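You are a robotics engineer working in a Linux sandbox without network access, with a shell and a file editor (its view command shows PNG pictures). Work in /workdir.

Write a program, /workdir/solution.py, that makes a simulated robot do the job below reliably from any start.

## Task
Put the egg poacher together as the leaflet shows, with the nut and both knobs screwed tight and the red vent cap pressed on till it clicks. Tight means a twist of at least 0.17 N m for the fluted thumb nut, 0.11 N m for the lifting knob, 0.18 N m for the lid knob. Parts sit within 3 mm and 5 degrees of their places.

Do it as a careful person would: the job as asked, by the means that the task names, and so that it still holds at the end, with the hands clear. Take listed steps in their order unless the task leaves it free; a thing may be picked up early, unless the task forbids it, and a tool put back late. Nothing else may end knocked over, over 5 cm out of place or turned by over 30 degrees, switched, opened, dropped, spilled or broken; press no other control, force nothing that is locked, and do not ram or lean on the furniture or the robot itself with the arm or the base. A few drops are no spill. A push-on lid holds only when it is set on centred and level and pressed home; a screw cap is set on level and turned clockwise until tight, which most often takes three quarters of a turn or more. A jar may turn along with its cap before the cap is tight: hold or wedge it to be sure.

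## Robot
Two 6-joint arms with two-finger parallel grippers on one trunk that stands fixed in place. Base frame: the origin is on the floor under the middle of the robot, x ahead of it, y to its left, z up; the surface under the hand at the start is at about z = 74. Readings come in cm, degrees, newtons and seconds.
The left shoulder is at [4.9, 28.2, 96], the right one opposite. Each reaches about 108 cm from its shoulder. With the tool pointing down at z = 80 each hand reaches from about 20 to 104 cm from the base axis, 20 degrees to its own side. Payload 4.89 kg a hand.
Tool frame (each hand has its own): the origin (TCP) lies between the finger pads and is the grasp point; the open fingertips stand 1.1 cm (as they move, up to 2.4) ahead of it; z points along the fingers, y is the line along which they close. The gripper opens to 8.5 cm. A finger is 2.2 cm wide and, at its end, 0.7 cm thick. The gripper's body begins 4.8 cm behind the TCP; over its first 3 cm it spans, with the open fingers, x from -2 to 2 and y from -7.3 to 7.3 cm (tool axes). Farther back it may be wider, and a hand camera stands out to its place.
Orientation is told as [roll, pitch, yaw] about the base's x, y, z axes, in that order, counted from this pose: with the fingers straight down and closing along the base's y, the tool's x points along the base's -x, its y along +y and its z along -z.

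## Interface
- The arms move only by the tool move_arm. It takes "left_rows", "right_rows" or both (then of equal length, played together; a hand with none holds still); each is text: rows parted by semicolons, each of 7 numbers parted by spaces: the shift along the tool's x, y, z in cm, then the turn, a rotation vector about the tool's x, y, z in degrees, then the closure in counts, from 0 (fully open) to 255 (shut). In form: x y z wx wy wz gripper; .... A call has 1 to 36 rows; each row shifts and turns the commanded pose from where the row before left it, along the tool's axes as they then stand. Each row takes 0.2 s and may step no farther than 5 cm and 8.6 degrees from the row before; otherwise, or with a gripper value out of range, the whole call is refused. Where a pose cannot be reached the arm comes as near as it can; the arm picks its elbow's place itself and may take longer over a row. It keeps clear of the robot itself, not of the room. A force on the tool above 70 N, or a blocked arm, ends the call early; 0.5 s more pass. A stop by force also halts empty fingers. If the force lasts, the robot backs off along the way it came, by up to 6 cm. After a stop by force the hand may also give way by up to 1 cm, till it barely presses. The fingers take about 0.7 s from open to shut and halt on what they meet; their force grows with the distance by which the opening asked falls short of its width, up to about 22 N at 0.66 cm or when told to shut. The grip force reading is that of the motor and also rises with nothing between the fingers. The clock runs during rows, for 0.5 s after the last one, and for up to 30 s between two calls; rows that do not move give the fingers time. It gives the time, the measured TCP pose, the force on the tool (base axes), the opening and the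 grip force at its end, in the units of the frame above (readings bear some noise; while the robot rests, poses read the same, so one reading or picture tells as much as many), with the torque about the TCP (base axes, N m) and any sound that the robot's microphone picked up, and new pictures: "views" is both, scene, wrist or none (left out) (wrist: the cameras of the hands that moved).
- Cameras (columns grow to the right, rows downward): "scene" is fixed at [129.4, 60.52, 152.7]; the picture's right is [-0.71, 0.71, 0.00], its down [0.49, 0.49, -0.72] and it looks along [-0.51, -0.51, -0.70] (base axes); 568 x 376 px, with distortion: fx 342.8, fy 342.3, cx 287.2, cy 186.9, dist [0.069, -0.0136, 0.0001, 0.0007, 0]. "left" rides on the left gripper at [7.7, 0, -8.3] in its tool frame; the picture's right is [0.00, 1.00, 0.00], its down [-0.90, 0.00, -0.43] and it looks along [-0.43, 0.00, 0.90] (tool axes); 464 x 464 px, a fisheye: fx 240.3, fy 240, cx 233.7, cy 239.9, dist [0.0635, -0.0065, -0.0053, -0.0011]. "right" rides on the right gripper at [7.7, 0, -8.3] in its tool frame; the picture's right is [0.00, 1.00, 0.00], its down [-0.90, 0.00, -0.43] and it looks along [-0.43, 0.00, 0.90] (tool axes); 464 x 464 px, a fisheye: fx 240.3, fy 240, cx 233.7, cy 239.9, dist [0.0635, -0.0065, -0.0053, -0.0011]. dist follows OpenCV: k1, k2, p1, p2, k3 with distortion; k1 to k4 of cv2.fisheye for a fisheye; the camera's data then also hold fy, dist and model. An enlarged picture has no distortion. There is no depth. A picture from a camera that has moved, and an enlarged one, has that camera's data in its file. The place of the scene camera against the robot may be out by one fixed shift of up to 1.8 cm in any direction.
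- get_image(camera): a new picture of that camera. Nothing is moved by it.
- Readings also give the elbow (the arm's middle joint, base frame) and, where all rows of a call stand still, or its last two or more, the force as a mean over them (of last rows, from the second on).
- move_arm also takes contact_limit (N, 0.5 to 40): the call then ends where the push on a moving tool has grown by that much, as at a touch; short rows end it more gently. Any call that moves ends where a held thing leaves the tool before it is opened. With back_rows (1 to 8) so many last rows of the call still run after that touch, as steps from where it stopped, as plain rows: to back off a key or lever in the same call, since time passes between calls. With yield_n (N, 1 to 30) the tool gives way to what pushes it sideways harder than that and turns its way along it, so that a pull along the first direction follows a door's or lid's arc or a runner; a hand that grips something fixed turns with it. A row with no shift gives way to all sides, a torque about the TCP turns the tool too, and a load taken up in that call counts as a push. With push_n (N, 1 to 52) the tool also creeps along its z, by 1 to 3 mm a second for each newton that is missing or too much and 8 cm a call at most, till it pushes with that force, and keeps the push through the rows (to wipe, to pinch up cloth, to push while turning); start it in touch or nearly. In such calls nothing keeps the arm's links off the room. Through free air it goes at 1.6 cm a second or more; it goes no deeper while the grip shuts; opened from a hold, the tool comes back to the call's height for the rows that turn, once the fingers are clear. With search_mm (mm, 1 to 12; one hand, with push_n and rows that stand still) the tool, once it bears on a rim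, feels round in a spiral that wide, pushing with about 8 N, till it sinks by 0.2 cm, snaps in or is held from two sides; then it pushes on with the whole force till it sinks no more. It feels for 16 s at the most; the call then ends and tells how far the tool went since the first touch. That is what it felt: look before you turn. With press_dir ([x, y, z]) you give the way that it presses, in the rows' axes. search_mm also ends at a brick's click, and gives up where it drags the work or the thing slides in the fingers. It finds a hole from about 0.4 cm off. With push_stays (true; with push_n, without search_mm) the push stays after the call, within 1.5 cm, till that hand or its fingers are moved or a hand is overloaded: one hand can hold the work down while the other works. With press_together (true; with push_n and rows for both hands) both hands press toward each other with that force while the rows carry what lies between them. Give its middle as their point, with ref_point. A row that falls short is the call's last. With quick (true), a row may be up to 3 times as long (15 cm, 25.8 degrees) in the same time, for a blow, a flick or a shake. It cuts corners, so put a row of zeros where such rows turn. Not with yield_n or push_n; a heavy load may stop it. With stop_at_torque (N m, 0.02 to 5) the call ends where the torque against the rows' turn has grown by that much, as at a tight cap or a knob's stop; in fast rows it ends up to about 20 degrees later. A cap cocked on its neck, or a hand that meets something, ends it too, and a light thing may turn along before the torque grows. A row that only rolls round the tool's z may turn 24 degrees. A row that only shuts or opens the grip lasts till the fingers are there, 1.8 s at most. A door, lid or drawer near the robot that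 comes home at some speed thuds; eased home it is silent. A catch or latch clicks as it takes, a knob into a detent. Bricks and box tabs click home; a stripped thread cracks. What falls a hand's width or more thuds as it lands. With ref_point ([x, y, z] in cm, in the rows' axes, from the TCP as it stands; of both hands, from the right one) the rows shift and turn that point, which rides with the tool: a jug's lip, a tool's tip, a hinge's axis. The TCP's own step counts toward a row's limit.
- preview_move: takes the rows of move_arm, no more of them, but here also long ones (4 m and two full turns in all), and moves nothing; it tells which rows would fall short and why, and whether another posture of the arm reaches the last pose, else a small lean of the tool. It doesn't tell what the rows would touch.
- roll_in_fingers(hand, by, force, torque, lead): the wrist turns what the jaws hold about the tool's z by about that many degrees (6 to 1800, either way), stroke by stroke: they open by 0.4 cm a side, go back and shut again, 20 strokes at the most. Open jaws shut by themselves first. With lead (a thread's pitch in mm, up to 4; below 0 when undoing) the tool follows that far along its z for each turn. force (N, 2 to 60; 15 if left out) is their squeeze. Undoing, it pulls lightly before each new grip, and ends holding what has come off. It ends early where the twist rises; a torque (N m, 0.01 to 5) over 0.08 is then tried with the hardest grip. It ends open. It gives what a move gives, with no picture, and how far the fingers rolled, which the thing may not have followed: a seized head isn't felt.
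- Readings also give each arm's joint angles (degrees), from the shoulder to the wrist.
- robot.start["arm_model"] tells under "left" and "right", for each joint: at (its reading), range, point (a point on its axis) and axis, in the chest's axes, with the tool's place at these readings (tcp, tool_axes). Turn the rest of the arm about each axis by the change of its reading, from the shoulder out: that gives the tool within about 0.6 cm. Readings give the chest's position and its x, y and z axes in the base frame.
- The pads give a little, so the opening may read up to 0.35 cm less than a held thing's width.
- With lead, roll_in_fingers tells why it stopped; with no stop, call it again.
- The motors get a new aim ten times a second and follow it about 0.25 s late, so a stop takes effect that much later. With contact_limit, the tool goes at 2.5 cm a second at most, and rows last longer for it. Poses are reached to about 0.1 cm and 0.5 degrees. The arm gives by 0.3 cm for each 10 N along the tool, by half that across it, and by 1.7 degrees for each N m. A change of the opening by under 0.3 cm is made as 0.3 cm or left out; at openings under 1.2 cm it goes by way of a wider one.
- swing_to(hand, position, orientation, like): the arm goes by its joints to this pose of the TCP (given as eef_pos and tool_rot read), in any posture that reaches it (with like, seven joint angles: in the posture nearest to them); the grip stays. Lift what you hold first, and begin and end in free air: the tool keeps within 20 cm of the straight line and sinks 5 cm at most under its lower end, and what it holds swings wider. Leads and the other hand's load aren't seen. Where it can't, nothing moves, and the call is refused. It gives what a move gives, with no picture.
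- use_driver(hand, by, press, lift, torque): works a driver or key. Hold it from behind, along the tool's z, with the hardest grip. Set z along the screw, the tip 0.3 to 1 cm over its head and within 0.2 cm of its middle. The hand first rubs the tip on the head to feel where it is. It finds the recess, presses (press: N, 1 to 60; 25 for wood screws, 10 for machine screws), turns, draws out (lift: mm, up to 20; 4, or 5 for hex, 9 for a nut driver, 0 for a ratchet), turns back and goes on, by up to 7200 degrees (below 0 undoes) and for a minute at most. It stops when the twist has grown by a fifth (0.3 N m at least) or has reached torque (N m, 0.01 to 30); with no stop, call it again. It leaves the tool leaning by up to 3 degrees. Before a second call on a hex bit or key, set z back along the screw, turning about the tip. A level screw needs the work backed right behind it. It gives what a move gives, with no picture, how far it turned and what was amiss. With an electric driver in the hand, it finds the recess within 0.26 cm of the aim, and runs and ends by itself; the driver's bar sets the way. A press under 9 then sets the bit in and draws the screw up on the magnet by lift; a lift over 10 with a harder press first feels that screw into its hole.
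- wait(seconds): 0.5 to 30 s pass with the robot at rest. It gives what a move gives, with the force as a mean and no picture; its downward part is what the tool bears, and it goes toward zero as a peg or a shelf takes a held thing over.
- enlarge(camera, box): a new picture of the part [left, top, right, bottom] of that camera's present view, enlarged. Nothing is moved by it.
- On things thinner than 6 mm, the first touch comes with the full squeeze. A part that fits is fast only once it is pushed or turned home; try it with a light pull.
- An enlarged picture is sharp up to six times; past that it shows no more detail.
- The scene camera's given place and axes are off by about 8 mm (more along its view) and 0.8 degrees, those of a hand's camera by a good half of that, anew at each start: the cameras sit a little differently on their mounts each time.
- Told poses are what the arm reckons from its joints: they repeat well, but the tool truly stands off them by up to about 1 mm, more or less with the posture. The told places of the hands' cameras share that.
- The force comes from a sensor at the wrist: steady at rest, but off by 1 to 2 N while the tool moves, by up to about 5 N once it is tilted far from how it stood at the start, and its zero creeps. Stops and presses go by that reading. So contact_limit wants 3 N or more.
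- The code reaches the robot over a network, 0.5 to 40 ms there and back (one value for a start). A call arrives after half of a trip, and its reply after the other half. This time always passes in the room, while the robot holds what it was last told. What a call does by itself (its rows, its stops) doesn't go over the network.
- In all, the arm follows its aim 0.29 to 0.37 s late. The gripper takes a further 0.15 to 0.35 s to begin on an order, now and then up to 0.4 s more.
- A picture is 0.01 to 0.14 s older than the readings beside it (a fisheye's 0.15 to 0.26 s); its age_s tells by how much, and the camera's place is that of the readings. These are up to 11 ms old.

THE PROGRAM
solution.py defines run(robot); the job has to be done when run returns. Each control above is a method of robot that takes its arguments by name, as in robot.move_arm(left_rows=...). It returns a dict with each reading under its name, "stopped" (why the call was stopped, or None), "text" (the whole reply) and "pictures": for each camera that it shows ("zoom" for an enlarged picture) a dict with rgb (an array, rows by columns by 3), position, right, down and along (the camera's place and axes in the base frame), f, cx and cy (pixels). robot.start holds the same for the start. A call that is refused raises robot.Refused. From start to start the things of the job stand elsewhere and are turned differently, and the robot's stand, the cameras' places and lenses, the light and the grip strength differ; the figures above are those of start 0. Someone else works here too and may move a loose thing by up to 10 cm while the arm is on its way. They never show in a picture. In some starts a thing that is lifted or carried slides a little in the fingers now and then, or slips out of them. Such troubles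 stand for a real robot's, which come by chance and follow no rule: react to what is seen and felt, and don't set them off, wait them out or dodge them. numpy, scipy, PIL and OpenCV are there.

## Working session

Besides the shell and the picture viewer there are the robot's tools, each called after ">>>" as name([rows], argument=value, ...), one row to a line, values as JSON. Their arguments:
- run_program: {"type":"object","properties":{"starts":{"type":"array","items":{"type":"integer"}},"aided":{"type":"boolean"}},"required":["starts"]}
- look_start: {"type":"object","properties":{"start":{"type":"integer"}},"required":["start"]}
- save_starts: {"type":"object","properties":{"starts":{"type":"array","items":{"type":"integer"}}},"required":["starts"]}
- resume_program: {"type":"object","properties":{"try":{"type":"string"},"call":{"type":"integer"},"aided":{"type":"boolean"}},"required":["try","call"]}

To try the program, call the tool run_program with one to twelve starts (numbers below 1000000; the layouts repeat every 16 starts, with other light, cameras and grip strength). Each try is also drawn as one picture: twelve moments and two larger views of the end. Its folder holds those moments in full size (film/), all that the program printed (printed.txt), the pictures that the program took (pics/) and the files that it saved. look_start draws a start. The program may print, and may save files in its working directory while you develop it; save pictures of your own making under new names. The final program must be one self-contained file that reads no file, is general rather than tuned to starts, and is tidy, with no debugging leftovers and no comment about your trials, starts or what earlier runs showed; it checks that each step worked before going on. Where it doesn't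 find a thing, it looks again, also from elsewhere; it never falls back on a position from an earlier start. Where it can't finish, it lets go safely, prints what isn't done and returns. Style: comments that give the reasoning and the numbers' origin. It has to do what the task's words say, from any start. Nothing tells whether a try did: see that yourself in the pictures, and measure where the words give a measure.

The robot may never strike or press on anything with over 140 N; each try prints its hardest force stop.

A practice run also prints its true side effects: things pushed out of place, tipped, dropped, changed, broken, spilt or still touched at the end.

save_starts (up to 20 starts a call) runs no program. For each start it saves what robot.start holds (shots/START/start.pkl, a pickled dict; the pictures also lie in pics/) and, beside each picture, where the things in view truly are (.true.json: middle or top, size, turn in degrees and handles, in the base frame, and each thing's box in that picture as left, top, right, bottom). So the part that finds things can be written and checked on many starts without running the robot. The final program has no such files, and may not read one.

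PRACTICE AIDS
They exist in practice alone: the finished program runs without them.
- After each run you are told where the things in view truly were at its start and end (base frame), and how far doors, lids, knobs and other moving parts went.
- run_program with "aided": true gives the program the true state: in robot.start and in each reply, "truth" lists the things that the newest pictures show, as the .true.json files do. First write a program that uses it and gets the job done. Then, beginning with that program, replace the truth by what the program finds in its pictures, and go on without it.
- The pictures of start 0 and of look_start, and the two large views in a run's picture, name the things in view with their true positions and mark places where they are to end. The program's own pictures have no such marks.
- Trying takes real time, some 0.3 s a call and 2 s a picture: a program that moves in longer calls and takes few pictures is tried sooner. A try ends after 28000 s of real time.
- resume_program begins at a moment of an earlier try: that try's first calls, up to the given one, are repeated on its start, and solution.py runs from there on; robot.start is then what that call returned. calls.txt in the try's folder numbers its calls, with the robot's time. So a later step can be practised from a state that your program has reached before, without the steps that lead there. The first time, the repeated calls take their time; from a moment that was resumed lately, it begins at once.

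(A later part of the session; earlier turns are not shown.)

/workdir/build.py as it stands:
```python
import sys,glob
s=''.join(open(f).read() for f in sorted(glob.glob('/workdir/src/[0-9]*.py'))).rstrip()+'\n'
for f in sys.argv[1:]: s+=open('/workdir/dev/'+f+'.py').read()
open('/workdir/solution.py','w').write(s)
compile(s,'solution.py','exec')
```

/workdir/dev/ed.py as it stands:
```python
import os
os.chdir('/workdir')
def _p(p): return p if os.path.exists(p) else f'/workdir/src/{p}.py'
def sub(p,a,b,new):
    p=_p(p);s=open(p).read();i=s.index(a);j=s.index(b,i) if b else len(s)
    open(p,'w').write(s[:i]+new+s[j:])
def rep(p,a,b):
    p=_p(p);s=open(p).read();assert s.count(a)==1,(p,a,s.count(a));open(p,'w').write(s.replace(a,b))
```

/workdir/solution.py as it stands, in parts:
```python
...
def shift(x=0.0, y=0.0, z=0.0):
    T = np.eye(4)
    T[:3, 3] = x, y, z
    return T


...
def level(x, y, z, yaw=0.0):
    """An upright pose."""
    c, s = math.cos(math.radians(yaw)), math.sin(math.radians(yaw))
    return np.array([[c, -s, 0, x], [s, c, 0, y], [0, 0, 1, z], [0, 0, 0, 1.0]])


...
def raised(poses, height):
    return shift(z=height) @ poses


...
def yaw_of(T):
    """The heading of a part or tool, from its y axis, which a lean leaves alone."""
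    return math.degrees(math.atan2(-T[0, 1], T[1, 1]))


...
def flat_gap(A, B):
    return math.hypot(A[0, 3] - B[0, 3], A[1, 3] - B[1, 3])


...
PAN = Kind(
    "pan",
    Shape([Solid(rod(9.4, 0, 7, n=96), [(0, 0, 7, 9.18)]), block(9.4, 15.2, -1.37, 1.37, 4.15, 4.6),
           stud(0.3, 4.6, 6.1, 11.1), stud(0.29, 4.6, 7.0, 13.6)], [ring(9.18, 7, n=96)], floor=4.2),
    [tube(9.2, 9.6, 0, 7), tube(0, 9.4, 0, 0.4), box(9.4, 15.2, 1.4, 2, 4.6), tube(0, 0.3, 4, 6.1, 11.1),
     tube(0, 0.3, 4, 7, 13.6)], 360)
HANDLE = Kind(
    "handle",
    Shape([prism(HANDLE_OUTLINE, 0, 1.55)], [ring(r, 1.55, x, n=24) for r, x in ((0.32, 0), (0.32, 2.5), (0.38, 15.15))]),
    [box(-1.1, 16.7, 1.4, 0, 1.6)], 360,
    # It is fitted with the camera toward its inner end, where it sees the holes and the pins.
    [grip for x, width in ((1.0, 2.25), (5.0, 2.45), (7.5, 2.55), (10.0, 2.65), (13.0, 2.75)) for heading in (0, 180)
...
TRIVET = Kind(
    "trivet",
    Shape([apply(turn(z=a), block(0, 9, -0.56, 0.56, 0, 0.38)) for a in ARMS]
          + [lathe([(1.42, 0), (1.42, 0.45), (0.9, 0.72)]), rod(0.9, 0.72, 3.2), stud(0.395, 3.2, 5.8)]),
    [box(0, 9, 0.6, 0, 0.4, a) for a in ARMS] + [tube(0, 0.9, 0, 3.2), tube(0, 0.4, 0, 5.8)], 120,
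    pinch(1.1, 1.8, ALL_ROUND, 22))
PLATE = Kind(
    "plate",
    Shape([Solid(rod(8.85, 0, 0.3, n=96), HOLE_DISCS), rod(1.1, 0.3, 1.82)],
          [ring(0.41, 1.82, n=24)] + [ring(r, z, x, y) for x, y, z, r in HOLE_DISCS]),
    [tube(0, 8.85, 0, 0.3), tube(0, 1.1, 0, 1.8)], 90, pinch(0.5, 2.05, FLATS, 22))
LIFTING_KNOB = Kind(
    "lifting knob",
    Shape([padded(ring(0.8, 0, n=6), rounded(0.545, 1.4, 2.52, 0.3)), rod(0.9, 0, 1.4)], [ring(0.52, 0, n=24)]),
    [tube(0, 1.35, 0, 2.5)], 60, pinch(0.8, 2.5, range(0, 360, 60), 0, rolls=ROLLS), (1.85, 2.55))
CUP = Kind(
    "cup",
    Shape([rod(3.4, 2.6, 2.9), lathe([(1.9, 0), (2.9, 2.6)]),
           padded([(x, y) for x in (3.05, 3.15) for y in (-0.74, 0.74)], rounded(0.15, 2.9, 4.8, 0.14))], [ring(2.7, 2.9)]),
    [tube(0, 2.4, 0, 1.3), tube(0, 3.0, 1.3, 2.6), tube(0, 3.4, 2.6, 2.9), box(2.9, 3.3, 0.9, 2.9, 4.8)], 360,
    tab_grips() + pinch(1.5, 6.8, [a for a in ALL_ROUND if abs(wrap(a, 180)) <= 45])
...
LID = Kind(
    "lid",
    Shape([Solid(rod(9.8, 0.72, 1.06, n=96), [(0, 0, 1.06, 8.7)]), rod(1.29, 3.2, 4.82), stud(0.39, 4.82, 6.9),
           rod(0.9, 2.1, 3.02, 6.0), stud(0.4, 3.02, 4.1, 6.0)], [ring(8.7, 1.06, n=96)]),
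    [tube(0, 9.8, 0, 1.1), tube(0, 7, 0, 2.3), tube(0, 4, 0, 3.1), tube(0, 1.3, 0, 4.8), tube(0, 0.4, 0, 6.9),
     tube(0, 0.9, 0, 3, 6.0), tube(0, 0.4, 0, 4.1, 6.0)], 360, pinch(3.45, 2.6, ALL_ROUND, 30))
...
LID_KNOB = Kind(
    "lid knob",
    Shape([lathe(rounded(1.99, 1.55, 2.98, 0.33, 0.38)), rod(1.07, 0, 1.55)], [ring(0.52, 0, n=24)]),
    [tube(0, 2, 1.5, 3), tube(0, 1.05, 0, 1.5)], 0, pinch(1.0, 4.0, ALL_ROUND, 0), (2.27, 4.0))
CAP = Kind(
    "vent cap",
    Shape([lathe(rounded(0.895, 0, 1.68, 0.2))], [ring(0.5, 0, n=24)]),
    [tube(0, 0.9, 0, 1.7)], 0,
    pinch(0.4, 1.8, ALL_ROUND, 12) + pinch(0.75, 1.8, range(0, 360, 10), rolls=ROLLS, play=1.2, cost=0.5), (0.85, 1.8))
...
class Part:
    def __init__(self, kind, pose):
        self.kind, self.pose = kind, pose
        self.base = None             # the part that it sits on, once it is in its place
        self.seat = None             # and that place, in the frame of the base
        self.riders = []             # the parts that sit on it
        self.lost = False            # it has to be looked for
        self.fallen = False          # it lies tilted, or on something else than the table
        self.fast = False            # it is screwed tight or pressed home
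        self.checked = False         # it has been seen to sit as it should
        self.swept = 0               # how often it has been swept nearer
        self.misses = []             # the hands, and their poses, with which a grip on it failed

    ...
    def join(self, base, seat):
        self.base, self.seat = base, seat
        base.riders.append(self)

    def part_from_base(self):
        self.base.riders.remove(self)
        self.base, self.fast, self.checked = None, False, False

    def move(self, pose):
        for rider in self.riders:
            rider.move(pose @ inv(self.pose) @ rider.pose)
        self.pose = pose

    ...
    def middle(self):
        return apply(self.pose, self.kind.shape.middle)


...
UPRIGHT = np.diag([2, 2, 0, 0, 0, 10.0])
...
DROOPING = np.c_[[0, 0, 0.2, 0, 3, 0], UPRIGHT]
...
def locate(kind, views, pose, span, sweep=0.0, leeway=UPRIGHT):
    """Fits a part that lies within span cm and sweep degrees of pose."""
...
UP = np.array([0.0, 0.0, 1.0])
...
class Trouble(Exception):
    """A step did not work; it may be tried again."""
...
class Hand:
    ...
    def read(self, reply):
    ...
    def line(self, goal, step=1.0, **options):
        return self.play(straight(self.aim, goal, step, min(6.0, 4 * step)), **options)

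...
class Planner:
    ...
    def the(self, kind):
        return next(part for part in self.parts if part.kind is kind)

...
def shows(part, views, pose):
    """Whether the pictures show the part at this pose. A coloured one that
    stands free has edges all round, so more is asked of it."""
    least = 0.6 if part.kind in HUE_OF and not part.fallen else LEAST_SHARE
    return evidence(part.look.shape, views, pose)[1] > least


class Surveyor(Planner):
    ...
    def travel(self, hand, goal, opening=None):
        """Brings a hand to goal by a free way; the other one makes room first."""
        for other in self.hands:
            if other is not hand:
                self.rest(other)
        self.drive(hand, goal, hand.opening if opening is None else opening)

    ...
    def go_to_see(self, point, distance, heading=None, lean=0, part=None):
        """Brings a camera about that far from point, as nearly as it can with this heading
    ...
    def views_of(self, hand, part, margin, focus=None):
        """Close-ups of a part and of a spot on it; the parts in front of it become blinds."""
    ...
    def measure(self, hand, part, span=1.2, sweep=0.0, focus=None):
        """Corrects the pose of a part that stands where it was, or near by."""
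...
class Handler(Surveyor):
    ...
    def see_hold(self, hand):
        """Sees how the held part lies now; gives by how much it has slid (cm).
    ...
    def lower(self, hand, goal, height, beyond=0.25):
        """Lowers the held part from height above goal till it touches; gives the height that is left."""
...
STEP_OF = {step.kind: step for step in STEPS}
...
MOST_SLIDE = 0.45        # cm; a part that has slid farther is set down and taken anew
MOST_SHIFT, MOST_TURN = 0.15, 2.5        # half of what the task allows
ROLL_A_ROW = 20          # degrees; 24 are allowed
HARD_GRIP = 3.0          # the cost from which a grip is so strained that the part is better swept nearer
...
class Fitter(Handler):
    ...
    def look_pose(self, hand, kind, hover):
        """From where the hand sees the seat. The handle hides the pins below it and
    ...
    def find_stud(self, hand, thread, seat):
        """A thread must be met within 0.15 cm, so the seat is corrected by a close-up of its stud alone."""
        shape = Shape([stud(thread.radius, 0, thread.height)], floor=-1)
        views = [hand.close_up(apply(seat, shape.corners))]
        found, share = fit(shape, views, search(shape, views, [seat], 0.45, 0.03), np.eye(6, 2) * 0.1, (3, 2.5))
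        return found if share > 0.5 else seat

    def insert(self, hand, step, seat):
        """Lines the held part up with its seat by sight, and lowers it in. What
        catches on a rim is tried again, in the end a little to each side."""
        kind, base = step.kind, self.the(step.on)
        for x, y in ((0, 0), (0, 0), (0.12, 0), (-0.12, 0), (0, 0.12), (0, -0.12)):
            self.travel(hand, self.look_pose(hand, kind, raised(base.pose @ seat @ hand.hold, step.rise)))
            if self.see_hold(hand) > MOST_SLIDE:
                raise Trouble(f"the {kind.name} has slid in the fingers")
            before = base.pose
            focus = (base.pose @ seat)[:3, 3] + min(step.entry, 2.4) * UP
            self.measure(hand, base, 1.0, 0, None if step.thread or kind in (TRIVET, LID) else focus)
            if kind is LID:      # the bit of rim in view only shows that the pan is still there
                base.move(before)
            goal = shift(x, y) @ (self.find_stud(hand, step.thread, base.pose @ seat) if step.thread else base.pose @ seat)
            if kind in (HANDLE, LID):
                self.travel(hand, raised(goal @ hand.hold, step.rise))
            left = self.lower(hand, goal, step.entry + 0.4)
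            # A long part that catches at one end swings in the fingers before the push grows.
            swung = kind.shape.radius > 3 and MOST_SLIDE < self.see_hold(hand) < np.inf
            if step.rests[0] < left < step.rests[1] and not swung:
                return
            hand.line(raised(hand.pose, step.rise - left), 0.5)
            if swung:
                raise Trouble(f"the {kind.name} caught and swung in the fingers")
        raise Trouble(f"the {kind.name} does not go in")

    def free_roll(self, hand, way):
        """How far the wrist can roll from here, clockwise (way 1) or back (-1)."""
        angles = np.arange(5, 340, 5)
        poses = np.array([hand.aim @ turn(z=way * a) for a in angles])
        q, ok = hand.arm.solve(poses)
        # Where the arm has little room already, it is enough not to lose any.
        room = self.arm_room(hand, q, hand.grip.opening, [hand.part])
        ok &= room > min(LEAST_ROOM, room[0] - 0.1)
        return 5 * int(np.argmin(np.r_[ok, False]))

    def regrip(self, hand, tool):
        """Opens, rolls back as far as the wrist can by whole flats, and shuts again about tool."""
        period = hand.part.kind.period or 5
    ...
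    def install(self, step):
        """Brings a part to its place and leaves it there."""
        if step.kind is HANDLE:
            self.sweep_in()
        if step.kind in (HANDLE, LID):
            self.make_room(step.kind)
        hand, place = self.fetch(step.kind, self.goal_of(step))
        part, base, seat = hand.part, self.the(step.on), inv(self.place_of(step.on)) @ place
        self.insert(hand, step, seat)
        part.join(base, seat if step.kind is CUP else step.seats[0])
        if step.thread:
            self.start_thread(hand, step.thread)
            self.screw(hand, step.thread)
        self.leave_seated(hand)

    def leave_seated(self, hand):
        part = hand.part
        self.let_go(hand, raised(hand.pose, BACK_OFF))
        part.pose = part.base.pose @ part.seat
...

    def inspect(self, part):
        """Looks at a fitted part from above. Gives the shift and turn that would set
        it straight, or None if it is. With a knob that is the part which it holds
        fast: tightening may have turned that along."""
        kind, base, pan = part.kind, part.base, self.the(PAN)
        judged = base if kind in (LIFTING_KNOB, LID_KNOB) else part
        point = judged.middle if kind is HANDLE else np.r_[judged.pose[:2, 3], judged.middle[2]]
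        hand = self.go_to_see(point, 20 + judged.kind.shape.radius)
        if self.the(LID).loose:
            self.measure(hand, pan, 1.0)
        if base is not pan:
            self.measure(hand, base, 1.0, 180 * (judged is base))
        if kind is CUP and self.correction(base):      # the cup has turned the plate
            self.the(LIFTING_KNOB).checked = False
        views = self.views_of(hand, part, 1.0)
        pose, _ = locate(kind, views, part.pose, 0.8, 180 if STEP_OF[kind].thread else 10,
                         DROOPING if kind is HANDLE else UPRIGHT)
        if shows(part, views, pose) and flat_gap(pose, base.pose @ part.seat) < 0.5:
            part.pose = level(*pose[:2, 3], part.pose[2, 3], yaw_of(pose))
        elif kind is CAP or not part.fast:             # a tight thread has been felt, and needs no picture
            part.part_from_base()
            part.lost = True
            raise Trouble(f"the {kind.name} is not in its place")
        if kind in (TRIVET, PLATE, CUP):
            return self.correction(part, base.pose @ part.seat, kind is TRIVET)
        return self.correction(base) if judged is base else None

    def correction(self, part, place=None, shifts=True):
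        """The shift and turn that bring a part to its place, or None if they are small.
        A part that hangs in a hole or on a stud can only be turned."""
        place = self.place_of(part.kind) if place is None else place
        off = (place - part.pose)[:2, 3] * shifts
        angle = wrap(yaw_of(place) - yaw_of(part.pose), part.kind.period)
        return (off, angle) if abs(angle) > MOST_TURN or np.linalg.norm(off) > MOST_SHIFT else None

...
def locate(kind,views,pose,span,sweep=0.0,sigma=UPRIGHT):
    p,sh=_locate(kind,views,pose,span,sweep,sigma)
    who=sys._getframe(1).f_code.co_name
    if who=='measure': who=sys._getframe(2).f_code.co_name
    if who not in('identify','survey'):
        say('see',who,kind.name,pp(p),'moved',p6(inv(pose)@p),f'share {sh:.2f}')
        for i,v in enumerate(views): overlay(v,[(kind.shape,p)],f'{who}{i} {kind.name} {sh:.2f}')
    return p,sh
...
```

```bash
cd /workdir; python3 - <<'EOF'
exec(open('/workdir/dev/ed.py').read())
sub('80_job','    def insert(self, hand, step, seat):','    def free_roll(','''    def insert(self, hand, step, seat):
        """Lines the held part up with its seat by sight, and lowers it in; what catches is tried again."""
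        part, kind, base = hand.part, step.kind, self.the(step.on)
        for _ in range(6):
            self.travel(hand, self.look_pose(hand, kind, raised(base.pose @ seat @ hand.hold, step.rise)))
            if self.see_hold(hand) > MOST_SLIDE:
                raise Trouble(f"the {kind.name} has slid in the fingers")
            before = base.pose
            focus = (base.pose @ seat)[:3, 3] + min(step.entry, 2.4) * UP
            self.measure(hand, base, 1.0, 0, None if step.thread or step.on is PAN else focus)
            if kind is LID:      # the bit of rim in view only shows that the pan is still there
                base.move(before)
            goal = self.find_stud(hand, step.thread, base.pose @ seat) if step.thread else base.pose @ seat
            goal = shift(*part.allowance) @ goal
            if kind in (HANDLE, LID):
                self.travel(hand, raised(goal @ hand.hold, step.rise))
            left = self.lower(hand, goal, step.entry + 0.4)
            # A long part that catches at one end swings in the fingers before the push grows.
            swung = kind.shape.radius > 3 and MOST_SLIDE < self.see_hold(hand) < np.inf
            if step.rests[0] < left < step.rests[1] and not swung:
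                return
            self.allow_for_catch(hand)
            hand.line(raised(hand.pose, step.rise - left), 0.5)
            if swung:
                raise Trouble(f"the {kind.name} caught and swung in the fingers")
        raise Trouble(f"the {kind.name} does not go in")

    def allow_for_catch(self, hand):
        """A wall or a chamfer pushes the hand the way that the part should go. Without
        such a push, the next tries go once more by sight and then a little to each side."""
        part, pushed = hand.part, np.zeros(2) if hand.tare is None else (hand.force - hand.tare)[:2]
        part.catches += 1
        if np.linalg.norm(pushed) > 1.3 and np.linalg.norm(part.allowance) < 2.5 * SIDE_STEP:
            part.allowance = part.allowance + SIDE_STEP * pushed / np.linalg.norm(pushed)
        else:
            part.allowance = SIDE_STEP * np.array(SIDE_STEPS[part.catches % len(SIDE_STEPS)])

''')
rep('80_job','''ROLL_A_ROW = 20 ''','''SIDE_STEP = 0.12         # cm; about what a chamfer makes up for
SIDE_STEPS = [(0, 0), (0, 0), (1, 0), (-1, 0), (0, 1), (0, -1), (0, 0), (1, 1), (-1, -1), (1, -1), (-1, 1)]
ROLL_A_ROW = 20 ''')
rep('25_parts','''        self.misses = [] ''','''        self.catches = 0             # how often it has caught on its way in
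        self.allowance = np.zeros(2)     # and how far to the side it is therefore aimed
        self.misses = [] ''')
rep('80_job','''        self.insert(hand, step, seat)
        part.join(base, seat if step.kind is CUP else step.seats[0])
''','''        try:
            self.insert(hand, step, seat)
        except Trouble:
            # Dropped over the pan, the trivet may land in its place, where a search could hardly tell it from the floor.
            if step.kind is TRIVET and part.lost and flat_gap(part.pose, place) < 12:
                part.pose, part.lost = base.pose @ seat, False
                part.join(base, step.seats[0])
            raise
        part.join(base, seat if step.kind is CUP else step.seats[0])
''')
sub('80_job','    def inspect(self, part):','        if kind in (TRIVET, PLATE, CUP):','''    def see_seated(self, hand, part):
        """Measures a fitted part and what it sits on; gives whether it is there."""
        kind, base, pan = part.kind, part.base, self.the(PAN)
        if self.the(LID).loose:
            self.measure(hand, pan, 1.0)
        if base is not pan:
            self.measure(hand, base, 1.0, 180 * (kind in (LIFTING_KNOB, LID_KNOB)))
        views = self.views_of(hand, part, 1.0)
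        pose, _ = locate(kind, views, part.pose, 0.8, 180 if STEP_OF[kind].thread or kind is TRIVET else 10,
                         DROOPING if kind is HANDLE else UPRIGHT)
        there = shows(part, views, pose) and flat_gap(pose, base.pose @ part.seat) < 0.6
        if there:
            part.pose = level(*pose[:2, 3], part.pose[2, 3], yaw_of(pose))
        return there or part.fast and kind is not CAP        # a tight thread has been felt, and needs no picture

    def inspect(self, part):
        """Looks at a fitted part from above, if need be from two sides. Gives the shift and turn that
        would set it straight, or None if it is. With a knob that is the part which it holds
        fast: tightening may have turned that along."""
        kind, base = part.kind, part.base
        judged = base if kind in (LIFTING_KNOB, LID_KNOB) else part
        point = judged.middle if kind is HANDLE else np.r_[judged.pose[:2, 3], judged.middle[2]]
        hand = self.go_to_see(point, 20 + judged.kind.shape.radius)
        if not (self.see_seated(hand, part)
                or self.see_seated(self.go_to_see(point, 20 + judged.kind.shape.radius, yaw_of(hand.pose) + 90), part)):
            part.part_from_base()
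            part.lost = True
            raise Trouble(f"the {kind.name} is not in its place")
        if kind is CUP and self.correction(base):      # the cup has turned the plate
            self.the(LIFTING_KNOB).checked = False
''')
EOF
python3 build.py hook st tr; grep -n "def inspect" -A28 solution.py | head -50
```

```text
2408:    def inspect(self, part):
2409-        """Looks at a fitted part from above, if need be from two sides. Gives the shift and turn that
2410-        would set it straight, or None if it is. With a knob that is the part which it holds
2411-        fast: tightening may have turned that along."""
2412-        kind, base = part.kind, part.base
2413-        judged = base if kind in (LIFTING_KNOB, LID_KNOB) else part
2414-        point = judged.middle if kind is HANDLE else np.r_[judged.pose[:2, 3], judged.middle[2]]
2415-        hand = self.go_to_see(point, 20 + judged.kind.shape.radius)
2416-        if not (self.see_seated(hand, part)
2417-                or self.see_seated(self.go_to_see(point, 20 + judged.kind.shape.radius, yaw_of(hand.pose) + 90), part)):
2418-            part.part_from_base()
2419-            part.lost = True
2420-            raise Trouble(f"the {kind.name} is not in its place")
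2421-        if kind is CUP and self.correction(base):      # the cup has turned the plate
2422-            self.the(LIFTING_KNOB).checked = False
2423-        if kind in (TRIVET, PLATE, CUP):
2424-            return self.correction(part, base.pose @ part.seat, kind is TRIVET)
2425-        return self.correction(base) if judged is base else None
2426-
2427-    def correction(self, part, place=None, shifts=True):
2428-        """The shift and turn that bring a part to its place, or None if they are small.
2429-        A part that hangs in a hole or on a stud can only be turned."""
2430-        place = self.place_of(part.kind) if place is None else place
2431-        off = (place - part.pose)[:2, 3] * shifts
2432-        angle = wrap(yaw_of(place) - yaw_of(part.pose), part.kind.period)
2433-        return (off, angle) if abs(angle) > MOST_TURN or np.linalg.norm(off) > MOST_SHIFT else None
2434-
2435-    def adjust(self, part, correction):
2436-        """Grips a seated part, lifts it a little with what hangs on it, and sets it straight."""
```

>>> run_program(starts=[37,50,51,52,53,55,56,57])

```text
start 37: the program ran to its end; ended at 1397 s after 701 calls; force stops 0; side effects: none; picture: runs/027_start37/film.png
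truly, at the start (base frame, cm): poacher pan middle [79.0, 2.8, 77.5], turned 90.0 degrees; pan handle middle [90.4, 13.4, 74.8], turned 95.0 degrees; three-armed trivet middle [52.8, 40.3, 76.9], turned 168.0 degrees; cup plate middle [52.8, -33.7, 74.9], turned 90.0 degrees; poaching cup middle [66.4, 18.2, 76.4], turned 168.0 degrees; poaching cup middle [81.8, 21.8, 76.4], turned 8.0 degrees; poaching cup middle [79.6, 49.9, 76.4], turned -145.0 degrees; poaching cup middle [100.4, 29.3, 76.4], turned 51.0 degrees; poacher lid middle [86.5, -25.7, 77.4], turned -30.0 degrees; finger guard middle [64.4, -15.2, 74.6], turned 85.0 degrees; fluted thumb nut middle [101.1, 44.1, 75.2], turned -48.0 degrees; lifting knob middle [84.1, 33.9, 75.2], turned -161.0 degrees; lid knob middle [78.0, -47.1, 75.5], turned 80.0 degrees; vent cap middle [64.7, 4.2, 74.8], turned -38.0 degrees; leaflet middle [49.1, 4.0, 87.3], turned 90.0 degrees
truly, at the end (base frame, cm): poacher pan middle [79.0, 2.8, 77.5], turned 90.0 degrees; pan handle middle [79.1, 18.8, 79.4], turned 89.0 degrees; three-armed trivet middle [76.8, -0.1, 77.4], turned 90.0 degrees; cup plate middle [78.9, -0.1, 78.6], turned 89.0 degrees; poaching cup middle [82.5, -3.7, 77.8], turned -46.0 degrees; poaching cup middle [82.7, 3.5, 77.8], turned 45.0 degrees; poaching cup middle [75.2, 3.6, 77.8], turned 133.0 degrees; poaching cup middle [75.2, -3.7, 77.8], turned -136.0 degrees; poacher lid middle [79.0, -0.2, 83.7], turned 90.0 degrees; finger guard middle [78.9, -0.1, 85.8], turned 85.0 degrees; fluted thumb nut middle [79.0, 13.6, 81.4], turned -39.0 degrees; lifting knob middle [78.8, -0.1, 80.8], turned -113.0 degrees; lid knob middle [79.0, -0.2, 87.9], turned 122.0 degrees; vent cap middle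 [85.0, -0.1, 84.2], turned -38.0 degrees
Trying again, since the cup has slipped out of the fingers.
Trying again, since the plate has slipped out of the fingers.
Trying again, since the cup needs another grip.
Trying again, since the lid has slid in the fingers.
The egg poacher is put together.

start 50: the program ran to its end; ended at 1605 s after 796 calls; force stops 0; side effects: none; picture: runs/027_start50/film.png
truly, at the start (base frame, cm): poacher pan middle [84.0, -7.2, 77.5], turned 90.0 degrees; pan handle middle [93.3, 18.4, 74.8], turned 81.0 degrees; three-armed trivet middle [59.8, 34.4, 76.9], turned 36.0 degrees; cup plate middle [59.8, -49.6, 74.9], turned 2.0 degrees; poaching cup middle [71.8, 3.7, 76.4], turned 169.0 degrees; poaching cup middle [107.1, 12.6, 76.4], turned 153.0 degrees; poaching cup middle [80.5, 23.6, 76.4], turned -163.0 degrees; poaching cup middle [85.8, 45.6, 76.4], turned 56.0 degrees; poacher lid middle [94.7, -38.0, 77.4], turned -104.0 degrees; finger guard middle [71.8, -30.0, 74.6], turned 153.0 degrees; fluted thumb nut middle [79.7, 12.6, 75.2], turned -29.0 degrees; lifting knob middle [68.6, 15.5, 75.2], turned -127.0 degrees; lid knob middle [78.4, -42.4, 75.5], turned 12.0 degrees; vent cap middle [97.0, -7.1, 74.8], turned 41.0 degrees; leaflet middle [54.8, -3.1, 87.3], turned 91.0 degrees
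truly, at the end (base frame, cm): poacher pan middle [79.3, -10.6, 77.5], turned 90.0 degrees; pan handle middle [79.2, 5.4, 79.4], turned 90.0 degrees; three-armed trivet middle [80.1, -11.6, 77.4], turned -30.0 degrees; cup plate middle [79.2, -13.3, 78.6], turned 0.0 degrees; poaching cup middle [82.8, -9.6, 77.8], turned 46.0 degrees; poaching cup middle [75.5, -17.0, 77.8], turned -134.0 degrees; poaching cup middle [75.6, -9.7, 77.8], turned 137.0 degrees; poaching cup middle [82.9, -17.0, 77.8], turned -43.0 degrees; poacher lid middle [79.4, -13.4, 83.7], turned 91.0 degrees; finger guard middle [79.4, -13.3, 85.8], turned 172.0 degrees; fluted thumb nut middle [79.2, 0.2, 81.4], turned -55.0 degrees; lifting knob middle [79.1, -13.4, 80.8], turned -90.0 degrees; lid knob middle [79.4, -13.4, 87.9], turned 34.0 degrees; vent cap middle [85.4, -13.3, 84.2], turned 162.0 degrees
Trying again, since the pan is not where it was.
Trying again, since the handle caught and swung in the fingers.
Trying again, since the handle caught and swung in the fingers.
Trying again, since the cup caught and swung in the fingers.
The egg poacher is put together.

start 51: the program ran to its end; ended at 1056 s after 556 calls; force stops 0; side effects: none; picture: runs/027_start51/film.png
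truly, at the start (base frame, cm): poacher pan middle [74.0, -2.2, 77.5], turned 90.0 degrees; pan handle middle [74.6, 22.2, 74.8], turned -96.0 degrees; three-armed trivet middle [49.5, 37.1, 76.9], turned 50.0 degrees; cup plate middle [48.9, -39.0, 74.9], turned 92.0 degrees; poaching cup middle [61.2, 9.0, 76.4], turned 149.0 degrees; poaching cup middle [82.0, 23.2, 76.4], turned -179.0 degrees; poaching cup middle [99.5, 22.3, 76.4], turned -179.0 degrees; poaching cup middle [62.8, 20.3, 76.4], turned -166.0 degrees; poacher lid middle [85.1, -31.3, 77.4], turned -9.0 degrees; finger guard middle [66.3, -23.8, 74.6], turned 58.0 degrees; fluted thumb nut middle [81.4, 16.1, 75.2], turned -133.0 degrees; lifting knob middle [87.3, 7.2, 75.2], turned 140.0 degrees; lid knob middle [80.6, -49.0, 75.5], turned 111.0 degrees; vent cap middle [91.7, 8.3, 74.8], turned -4.0 degrees; leaflet middle [44.1, -1.0, 87.3], turned 90.0 degrees
truly, at the end (base frame, cm): poacher pan middle [74.0, -2.1, 77.5], turned 90.0 degrees; pan handle middle [74.1, 13.9, 79.4], turned 89.0 degrees; three-armed trivet middle [74.9, -3.3, 77.4], turned -30.0 degrees; cup plate middle [74.0, -5.0, 78.6], turned 89.0 degrees; poaching cup middle [77.7, -1.4, 77.8], turned 43.0 degrees; poaching cup middle [70.3, -1.2, 77.8], turned 136.0 degrees; poaching cup middle [77.6, -8.7, 77.8], turned -45.0 degrees; poaching cup middle [70.2, -8.6, 77.8], turned -136.0 degrees; poacher lid middle [74.1, -4.9, 83.7], turned 90.0 degrees; finger guard middle [74.2, -4.9, 85.8], turned 72.0 degrees; fluted thumb nut middle [74.1, 8.7, 81.4], turned -88.0 degrees; lifting knob middle [73.9, -5.1, 80.8], turned 180.0 degrees; lid knob middle [74.1, -4.9, 87.9], turned 150.0 degrees; vent cap middle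 [80.1, -5.0, 84.2], turned -5.0 degrees
The egg poacher is put together.

start 52: the program ran to its end; ended at 1188 s after 632 calls; force stops 0; side effects: none; picture: runs/027_start52/film.png
truly, at the start (base frame, cm): poacher pan middle [69.0, 7.8, 77.5], turned 90.0 degrees; pan handle middle [80.1, 32.7, 74.8], turned 71.0 degrees; three-armed trivet middle [44.6, 50.2, 76.9], turned 155.0 degrees; cup plate middle [42.7, -29.6, 74.9], turned -124.0 degrees; poaching cup middle [58.8, 26.3, 76.4], turned 134.0 degrees; poaching cup middle [69.1, 25.6, 76.4], turned 92.0 degrees; poaching cup middle [60.8, 41.1, 76.4], turned -98.0 degrees; poaching cup middle [74.4, 49.0, 76.4], turned 25.0 degrees; poacher lid middle [72.5, -19.5, 77.4], turned -30.0 degrees; finger guard middle [62.7, -10.5, 74.6], turned 63.0 degrees; fluted thumb nut middle [88.2, 9.7, 75.2], turned 10.0 degrees; lifting knob middle [66.6, 54.1, 75.2], turned 76.0 degrees; lid knob middle [69.6, -37.5, 75.5], turned -137.0 degrees; vent cap middle [88.5, 0.3, 74.8], turned -129.0 degrees; leaflet middle [40.8, 7.3, 87.3], turned 90.0 degrees
truly, at the end (base frame, cm): poacher pan middle [69.0, 7.8, 77.5], turned 90.0 degrees; pan handle middle [69.0, 23.9, 79.4], turned 89.0 degrees; three-armed trivet middle [66.8, 5.0, 77.4], turned 90.0 degrees; cup plate middle [68.9, 5.0, 78.6], turned -90.0 degrees; poaching cup middle [65.2, 8.7, 77.8], turned 136.0 degrees; poaching cup middle [72.6, 8.6, 77.8], turned 45.0 degrees; poaching cup middle [65.2, 1.4, 77.8], turned -135.0 degrees; poaching cup middle [72.6, 1.4, 77.8], turned -45.0 degrees; poacher lid middle [69.0, 5.1, 83.7], turned 87.0 degrees; finger guard middle [69.0, 5.1, 85.8], turned 76.0 degrees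; fluted thumb nut middle [69.0, 18.6, 81.4], turned 6.0 degrees; lifting knob middle [68.8, 5.0, 80.8], turned 63.0 degrees; lid knob middle [69.0, 5.1, 87.9], turned -99.0 degrees; vent cap middle [75.0, 4.9, 84.2], turned -132.0 degrees
Trying again, since the handle caught and swung in the fingers.
The egg poacher is put together.

start 53: the program ran to its end; ended at 1319 s after 670 calls; force stops 0; side effects: none; picture: runs/027_start53/film.png
truly, at the start (base frame, cm): poacher pan middle [79.0, 2.8, 77.5], turned 90.0 degrees; pan handle middle [90.4, 13.4, 74.8], turned 95.0 degrees; three-armed trivet middle [52.8, 40.3, 76.9], turned 168.0 degrees; cup plate middle [52.8, -33.6, 74.9], turned 90.0 degrees; poaching cup middle [66.4, 18.2, 76.4], turned 168.0 degrees; poaching cup middle [81.8, 21.9, 76.4], turned 8.0 degrees; poaching cup middle [79.6, 49.9, 76.4], turned -145.0 degrees; poaching cup middle [100.4, 29.3, 76.4], turned 51.0 degrees; poacher lid middle [86.5, -25.7, 77.4], turned -30.0 degrees; finger guard middle [64.4, -15.2, 74.6], turned 85.0 degrees; fluted thumb nut middle [101.0, 44.1, 75.2], turned -48.0 degrees; lifting knob middle [84.0, 34.0, 75.2], turned -161.0 degrees; lid knob middle [78.0, -47.0, 75.5], turned 80.0 degrees; vent cap middle [64.7, 4.3, 74.8], turned -38.0 degrees; leaflet middle [49.1, 4.0, 87.3], turned 90.0 degrees
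truly, at the end (base frame, cm): poacher pan middle [79.0, 2.9, 77.5], turned 90.0 degrees; pan handle middle [79.0, 18.9, 79.4], turned 90.0 degrees; three-armed trivet middle [77.0, 0.1, 77.4], turned 90.0 degrees; cup plate middle [79.0, 0.1, 78.6], turned 90.0 degrees; poaching cup middle [82.7, -3.5, 77.8], turned -45.0 degrees; poaching cup middle [82.7, 3.8, 77.8], turned 45.0 degrees; poaching cup middle [75.5, 3.8, 77.8], turned 134.0 degrees; poaching cup middle [75.3, -3.6, 77.8], turned -135.0 degrees; poacher lid middle [79.0, 0.0, 83.7], turned 91.0 degrees; finger guard middle [79.0, 0.0, 85.8], turned 84.0 degrees; fluted thumb nut middle [79.0, 13.6, 81.4], turned -37.0 degrees; lifting knob middle [79.0, 0.1, 80.8], turned -117.0 degrees; lid knob middle [79.0, 0.0, 87.9], turned 122.0 degrees; vent cap middle [85.0, 0.1, 84.2], turned -22.0 degrees
Trying again, since the trivet is not where it was.
Trying again, since the trivet caught and swung in the fingers.
The egg poacher is put together.

start 55: the program ran to its end; ended at 1446 s after 758 calls; force stops 0; side effects: none; picture: runs/027_start55/film.png
truly, at the start (base frame, cm): poacher pan middle [84.0, 12.8, 77.5], turned 90.0 degrees; pan handle middle [76.4, 35.7, 74.8], turned -166.0 degrees; three-armed trivet middle [62.5, 53.5, 76.9], turned -92.0 degrees; cup plate middle [64.0, -23.4, 74.9], turned -42.0 degrees; poaching cup middle [71.2, 24.4, 76.4], turned 152.0 degrees; poaching cup middle [99.6, 17.1, 76.4], turned 155.0 degrees; poaching cup middle [84.0, 48.8, 76.4], turned 113.0 degrees; poaching cup middle [109.4, 29.8, 76.4], turned 145.0 degrees; poacher lid middle [94.3, -17.3, 77.4], turned -165.0 degrees; finger guard middle [69.1, 4.0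, 74.6], turned 15.0 degrees; fluted thumb nut middle [84.0, 58.8, 75.2], turned 10.0 degrees; lifting knob middle [107.4, 47.9, 75.2], turned 41.0 degrees; lid knob middle [94.9, -34.4, 75.5], turned 152.0 degrees; vent cap middle [81.1, 27.9, 74.8], turned -109.0 degrees; leaflet middle [54.1, 14.0, 87.3], turned 90.0 degrees
truly, at the end (base frame, cm): poacher pan middle [83.8, 12.9, 77.5], turned 90.0 degrees; pan handle middle [84.0, 28.9, 79.4], turned 89.0 degrees; three-armed trivet middle [84.8, 8.3, 77.4], turned -151.0 degrees; cup plate middle [83.8, 10.0, 78.6], turned 0.0 degrees; poaching cup middle [80.2, 13.8, 77.8], turned 134.0 degrees; poaching cup middle [80.1, 6.4, 77.8], turned -135.0 degrees; poaching cup middle [87.5, 13.5, 77.8], turned 45.0 degrees; poaching cup middle [87.6, 6.3, 77.8], turned -45.0 degrees; poacher lid middle [84.0, 10.0, 83.7], turned 89.0 degrees; finger guard middle [84.0, 10.0, 85.8], turned 6.0 degrees; fluted thumb nut middle [83.9, 23.7, 81.4], turned -1.0 degrees; lifting knob middle [83.8, 10.0, 80.8], turned 5.0 degrees; lid knob middle [84.0, 10.0, 87.9], turned 140.0 degrees; vent cap middle [90.0, 9.9, 84.2], turned -125.0 degrees
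Trying again, since the lid caught and swung in the fingers.
The egg poacher is put together.

start 56: the program ran to its end; ended at 1736 s after 850 calls; force stops 0; side effects: none; picture: runs/027_start56/film.png
truly, at the start (base frame, cm): poacher pan middle [56.3, 18.0, 77.5], turned 87.0 degrees; pan handle middle [62.9, 57.8, 74.8], turned -4.0 degrees; three-armed trivet middle [39.4, 55.8, 76.9], turned -156.0 degrees; cup plate middle [40.4, -17.1, 74.9], turned -113.0 degrees; poaching cup middle [65.3, 36.8, 76.4], turned 77.0 degrees; poaching cup middle [63.9, 48.0, 76.4], turned 130.0 degrees; poaching cup middle [87.5, 22.9, 76.4], turned 175.0 degrees; poaching cup middle [72.3, 68.9, 76.4], turned 103.0 degrees; poacher lid middle [73.2, -8.7, 77.4], turned -165.0 degrees; finger guard middle [49.4, -1.1, 74.6], turned 88.0 degrees; fluted thumb nut middle [77.4, 41.0, 75.2], turned -164.0 degrees; lifting knob middle [49.4, 36.3, 75.2], turned -72.0 degrees; lid knob middle [61.5, -25.2, 75.5], turned 74.0 degrees; vent cap middle [74.6, 12.3, 74.8], turned 149.0 degrees; leaflet middle [30.9, 20.8, 87.3], turned 90.0 degrees
truly, at the end (base frame, cm): poacher pan middle [56.1, 17.9, 77.5], turned 87.0 degrees; pan handle middle [56.9, 33.9, 79.4], turned 87.0 degrees; three-armed trivet middle [53.9, 15.2, 77.4], turned 88.0 degrees; cup plate middle [55.9, 15.1, 78.6], turned -93.0 degrees; poaching cup middle [59.4, 11.1, 77.8], turned -49.0 degrees; poaching cup middle [52.0, 11.6, 77.8], turned -138.0 degrees; poaching cup middle [52.4, 18.9, 77.8], turned 133.0 degrees; poaching cup middle [59.8, 18.6, 77.8], turned 41.0 degrees; poacher lid middle [56.0, 15.2, 83.7], turned 85.0 degrees; finger guard middle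 [56.0, 15.2, 85.8], turned 123.0 degrees; fluted thumb nut middle [56.6, 28.7, 81.4], turned -78.0 degrees; lifting knob middle [55.9, 15.1, 80.8], turned -42.0 degrees; lid knob middle [56.0, 15.2, 87.9], turned 137.0 degrees; vent cap middle [62.0, 14.7, 84.2], turned 160.0 degrees
Trying again, since the handle caught and swung in the fingers.
Trying again, since the nut has slipped out of the fingers.
Trying again, since the trivet caught and swung in the fingers.
The egg poacher is put together.

start 57: the program ran to its end; ended at 1424 s after 704 calls; force stops 0; side effects: none; picture: runs/027_start57/film.png
truly, at the start (base frame, cm): poacher pan middle [84.0, 12.8, 77.5], turned 90.0 degrees; pan handle middle [102.1, 22.1, 74.8], turned 60.0 degrees; three-armed trivet middle [58.1, 54.6, 76.9], turned -28.0 degrees; cup plate middle [57.0, -20.8, 74.9], turned -90.0 degrees; poaching cup middle [70.3, 26.2, 76.4], turned 165.0 degrees; poaching cup middle [85.4, 31.1, 76.4], turned -93.0 degrees; poaching cup middle [98.2, 43.9, 76.4], turned 61.0 degrees; poaching cup middle [76.1, 63.3, 76.4], turned 126.0 degrees; poacher lid middle [86.8, -15.7, 77.4], turned -25.0 degrees; finger guard middle [68.8, 3.6, 74.6], turned -117.0 degrees; fluted thumb nut middle [80.3, 41.1, 75.2], turned -125.0 degrees; lifting knob middle [97.7, 55.9, 75.2], turned 124.0 degrees; lid knob middle [77.7, -36.7, 75.5], turned -59.0 degrees; vent cap middle [101.1, 7.0, 74.8], turned -66.0 degrees; leaflet middle [54.1, 14.0, 87.3], turned 90.0 degrees
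truly, at the end (base frame, cm): poacher pan middle [83.9, 12.8, 77.5], turned 90.0 degrees; pan handle middle [83.9, 28.8, 79.4], turned 90.0 degrees; three-armed trivet middle [85.0, 11.7, 77.4], turned -29.0 degrees; cup plate middle [83.9, 10.0, 78.6], turned -89.0 degrees; poaching cup middle [80.2, 13.6, 77.8], turned 136.0 degrees; poaching cup middle [80.4, 6.3, 77.8], turned -135.0 degrees; poaching cup middle [87.7, 6.4, 77.8], turned -45.0 degrees; poaching cup middle [87.6, 13.7, 77.8], turned 46.0 degrees; poacher lid middle [84.1, 10.0, 83.7], turned 91.0 degrees; finger guard middle [84.0, 10.0, 85.8], turned -117.0 degrees; fluted thumb nut middle [83.9, 23.6, 81.4], turned -111.0 degrees; lifting knob middle [84.0, 10.0, 80.8], turned 126.0 degrees; lid knob middle [84.1, 10.0, 87.9], turned -47.0 degrees; vent cap middle [90.1, 10.0, 84.2], turned -84.0 degrees
Trying again, since the handle has slid in the fingers.
The egg poacher is put together.
```

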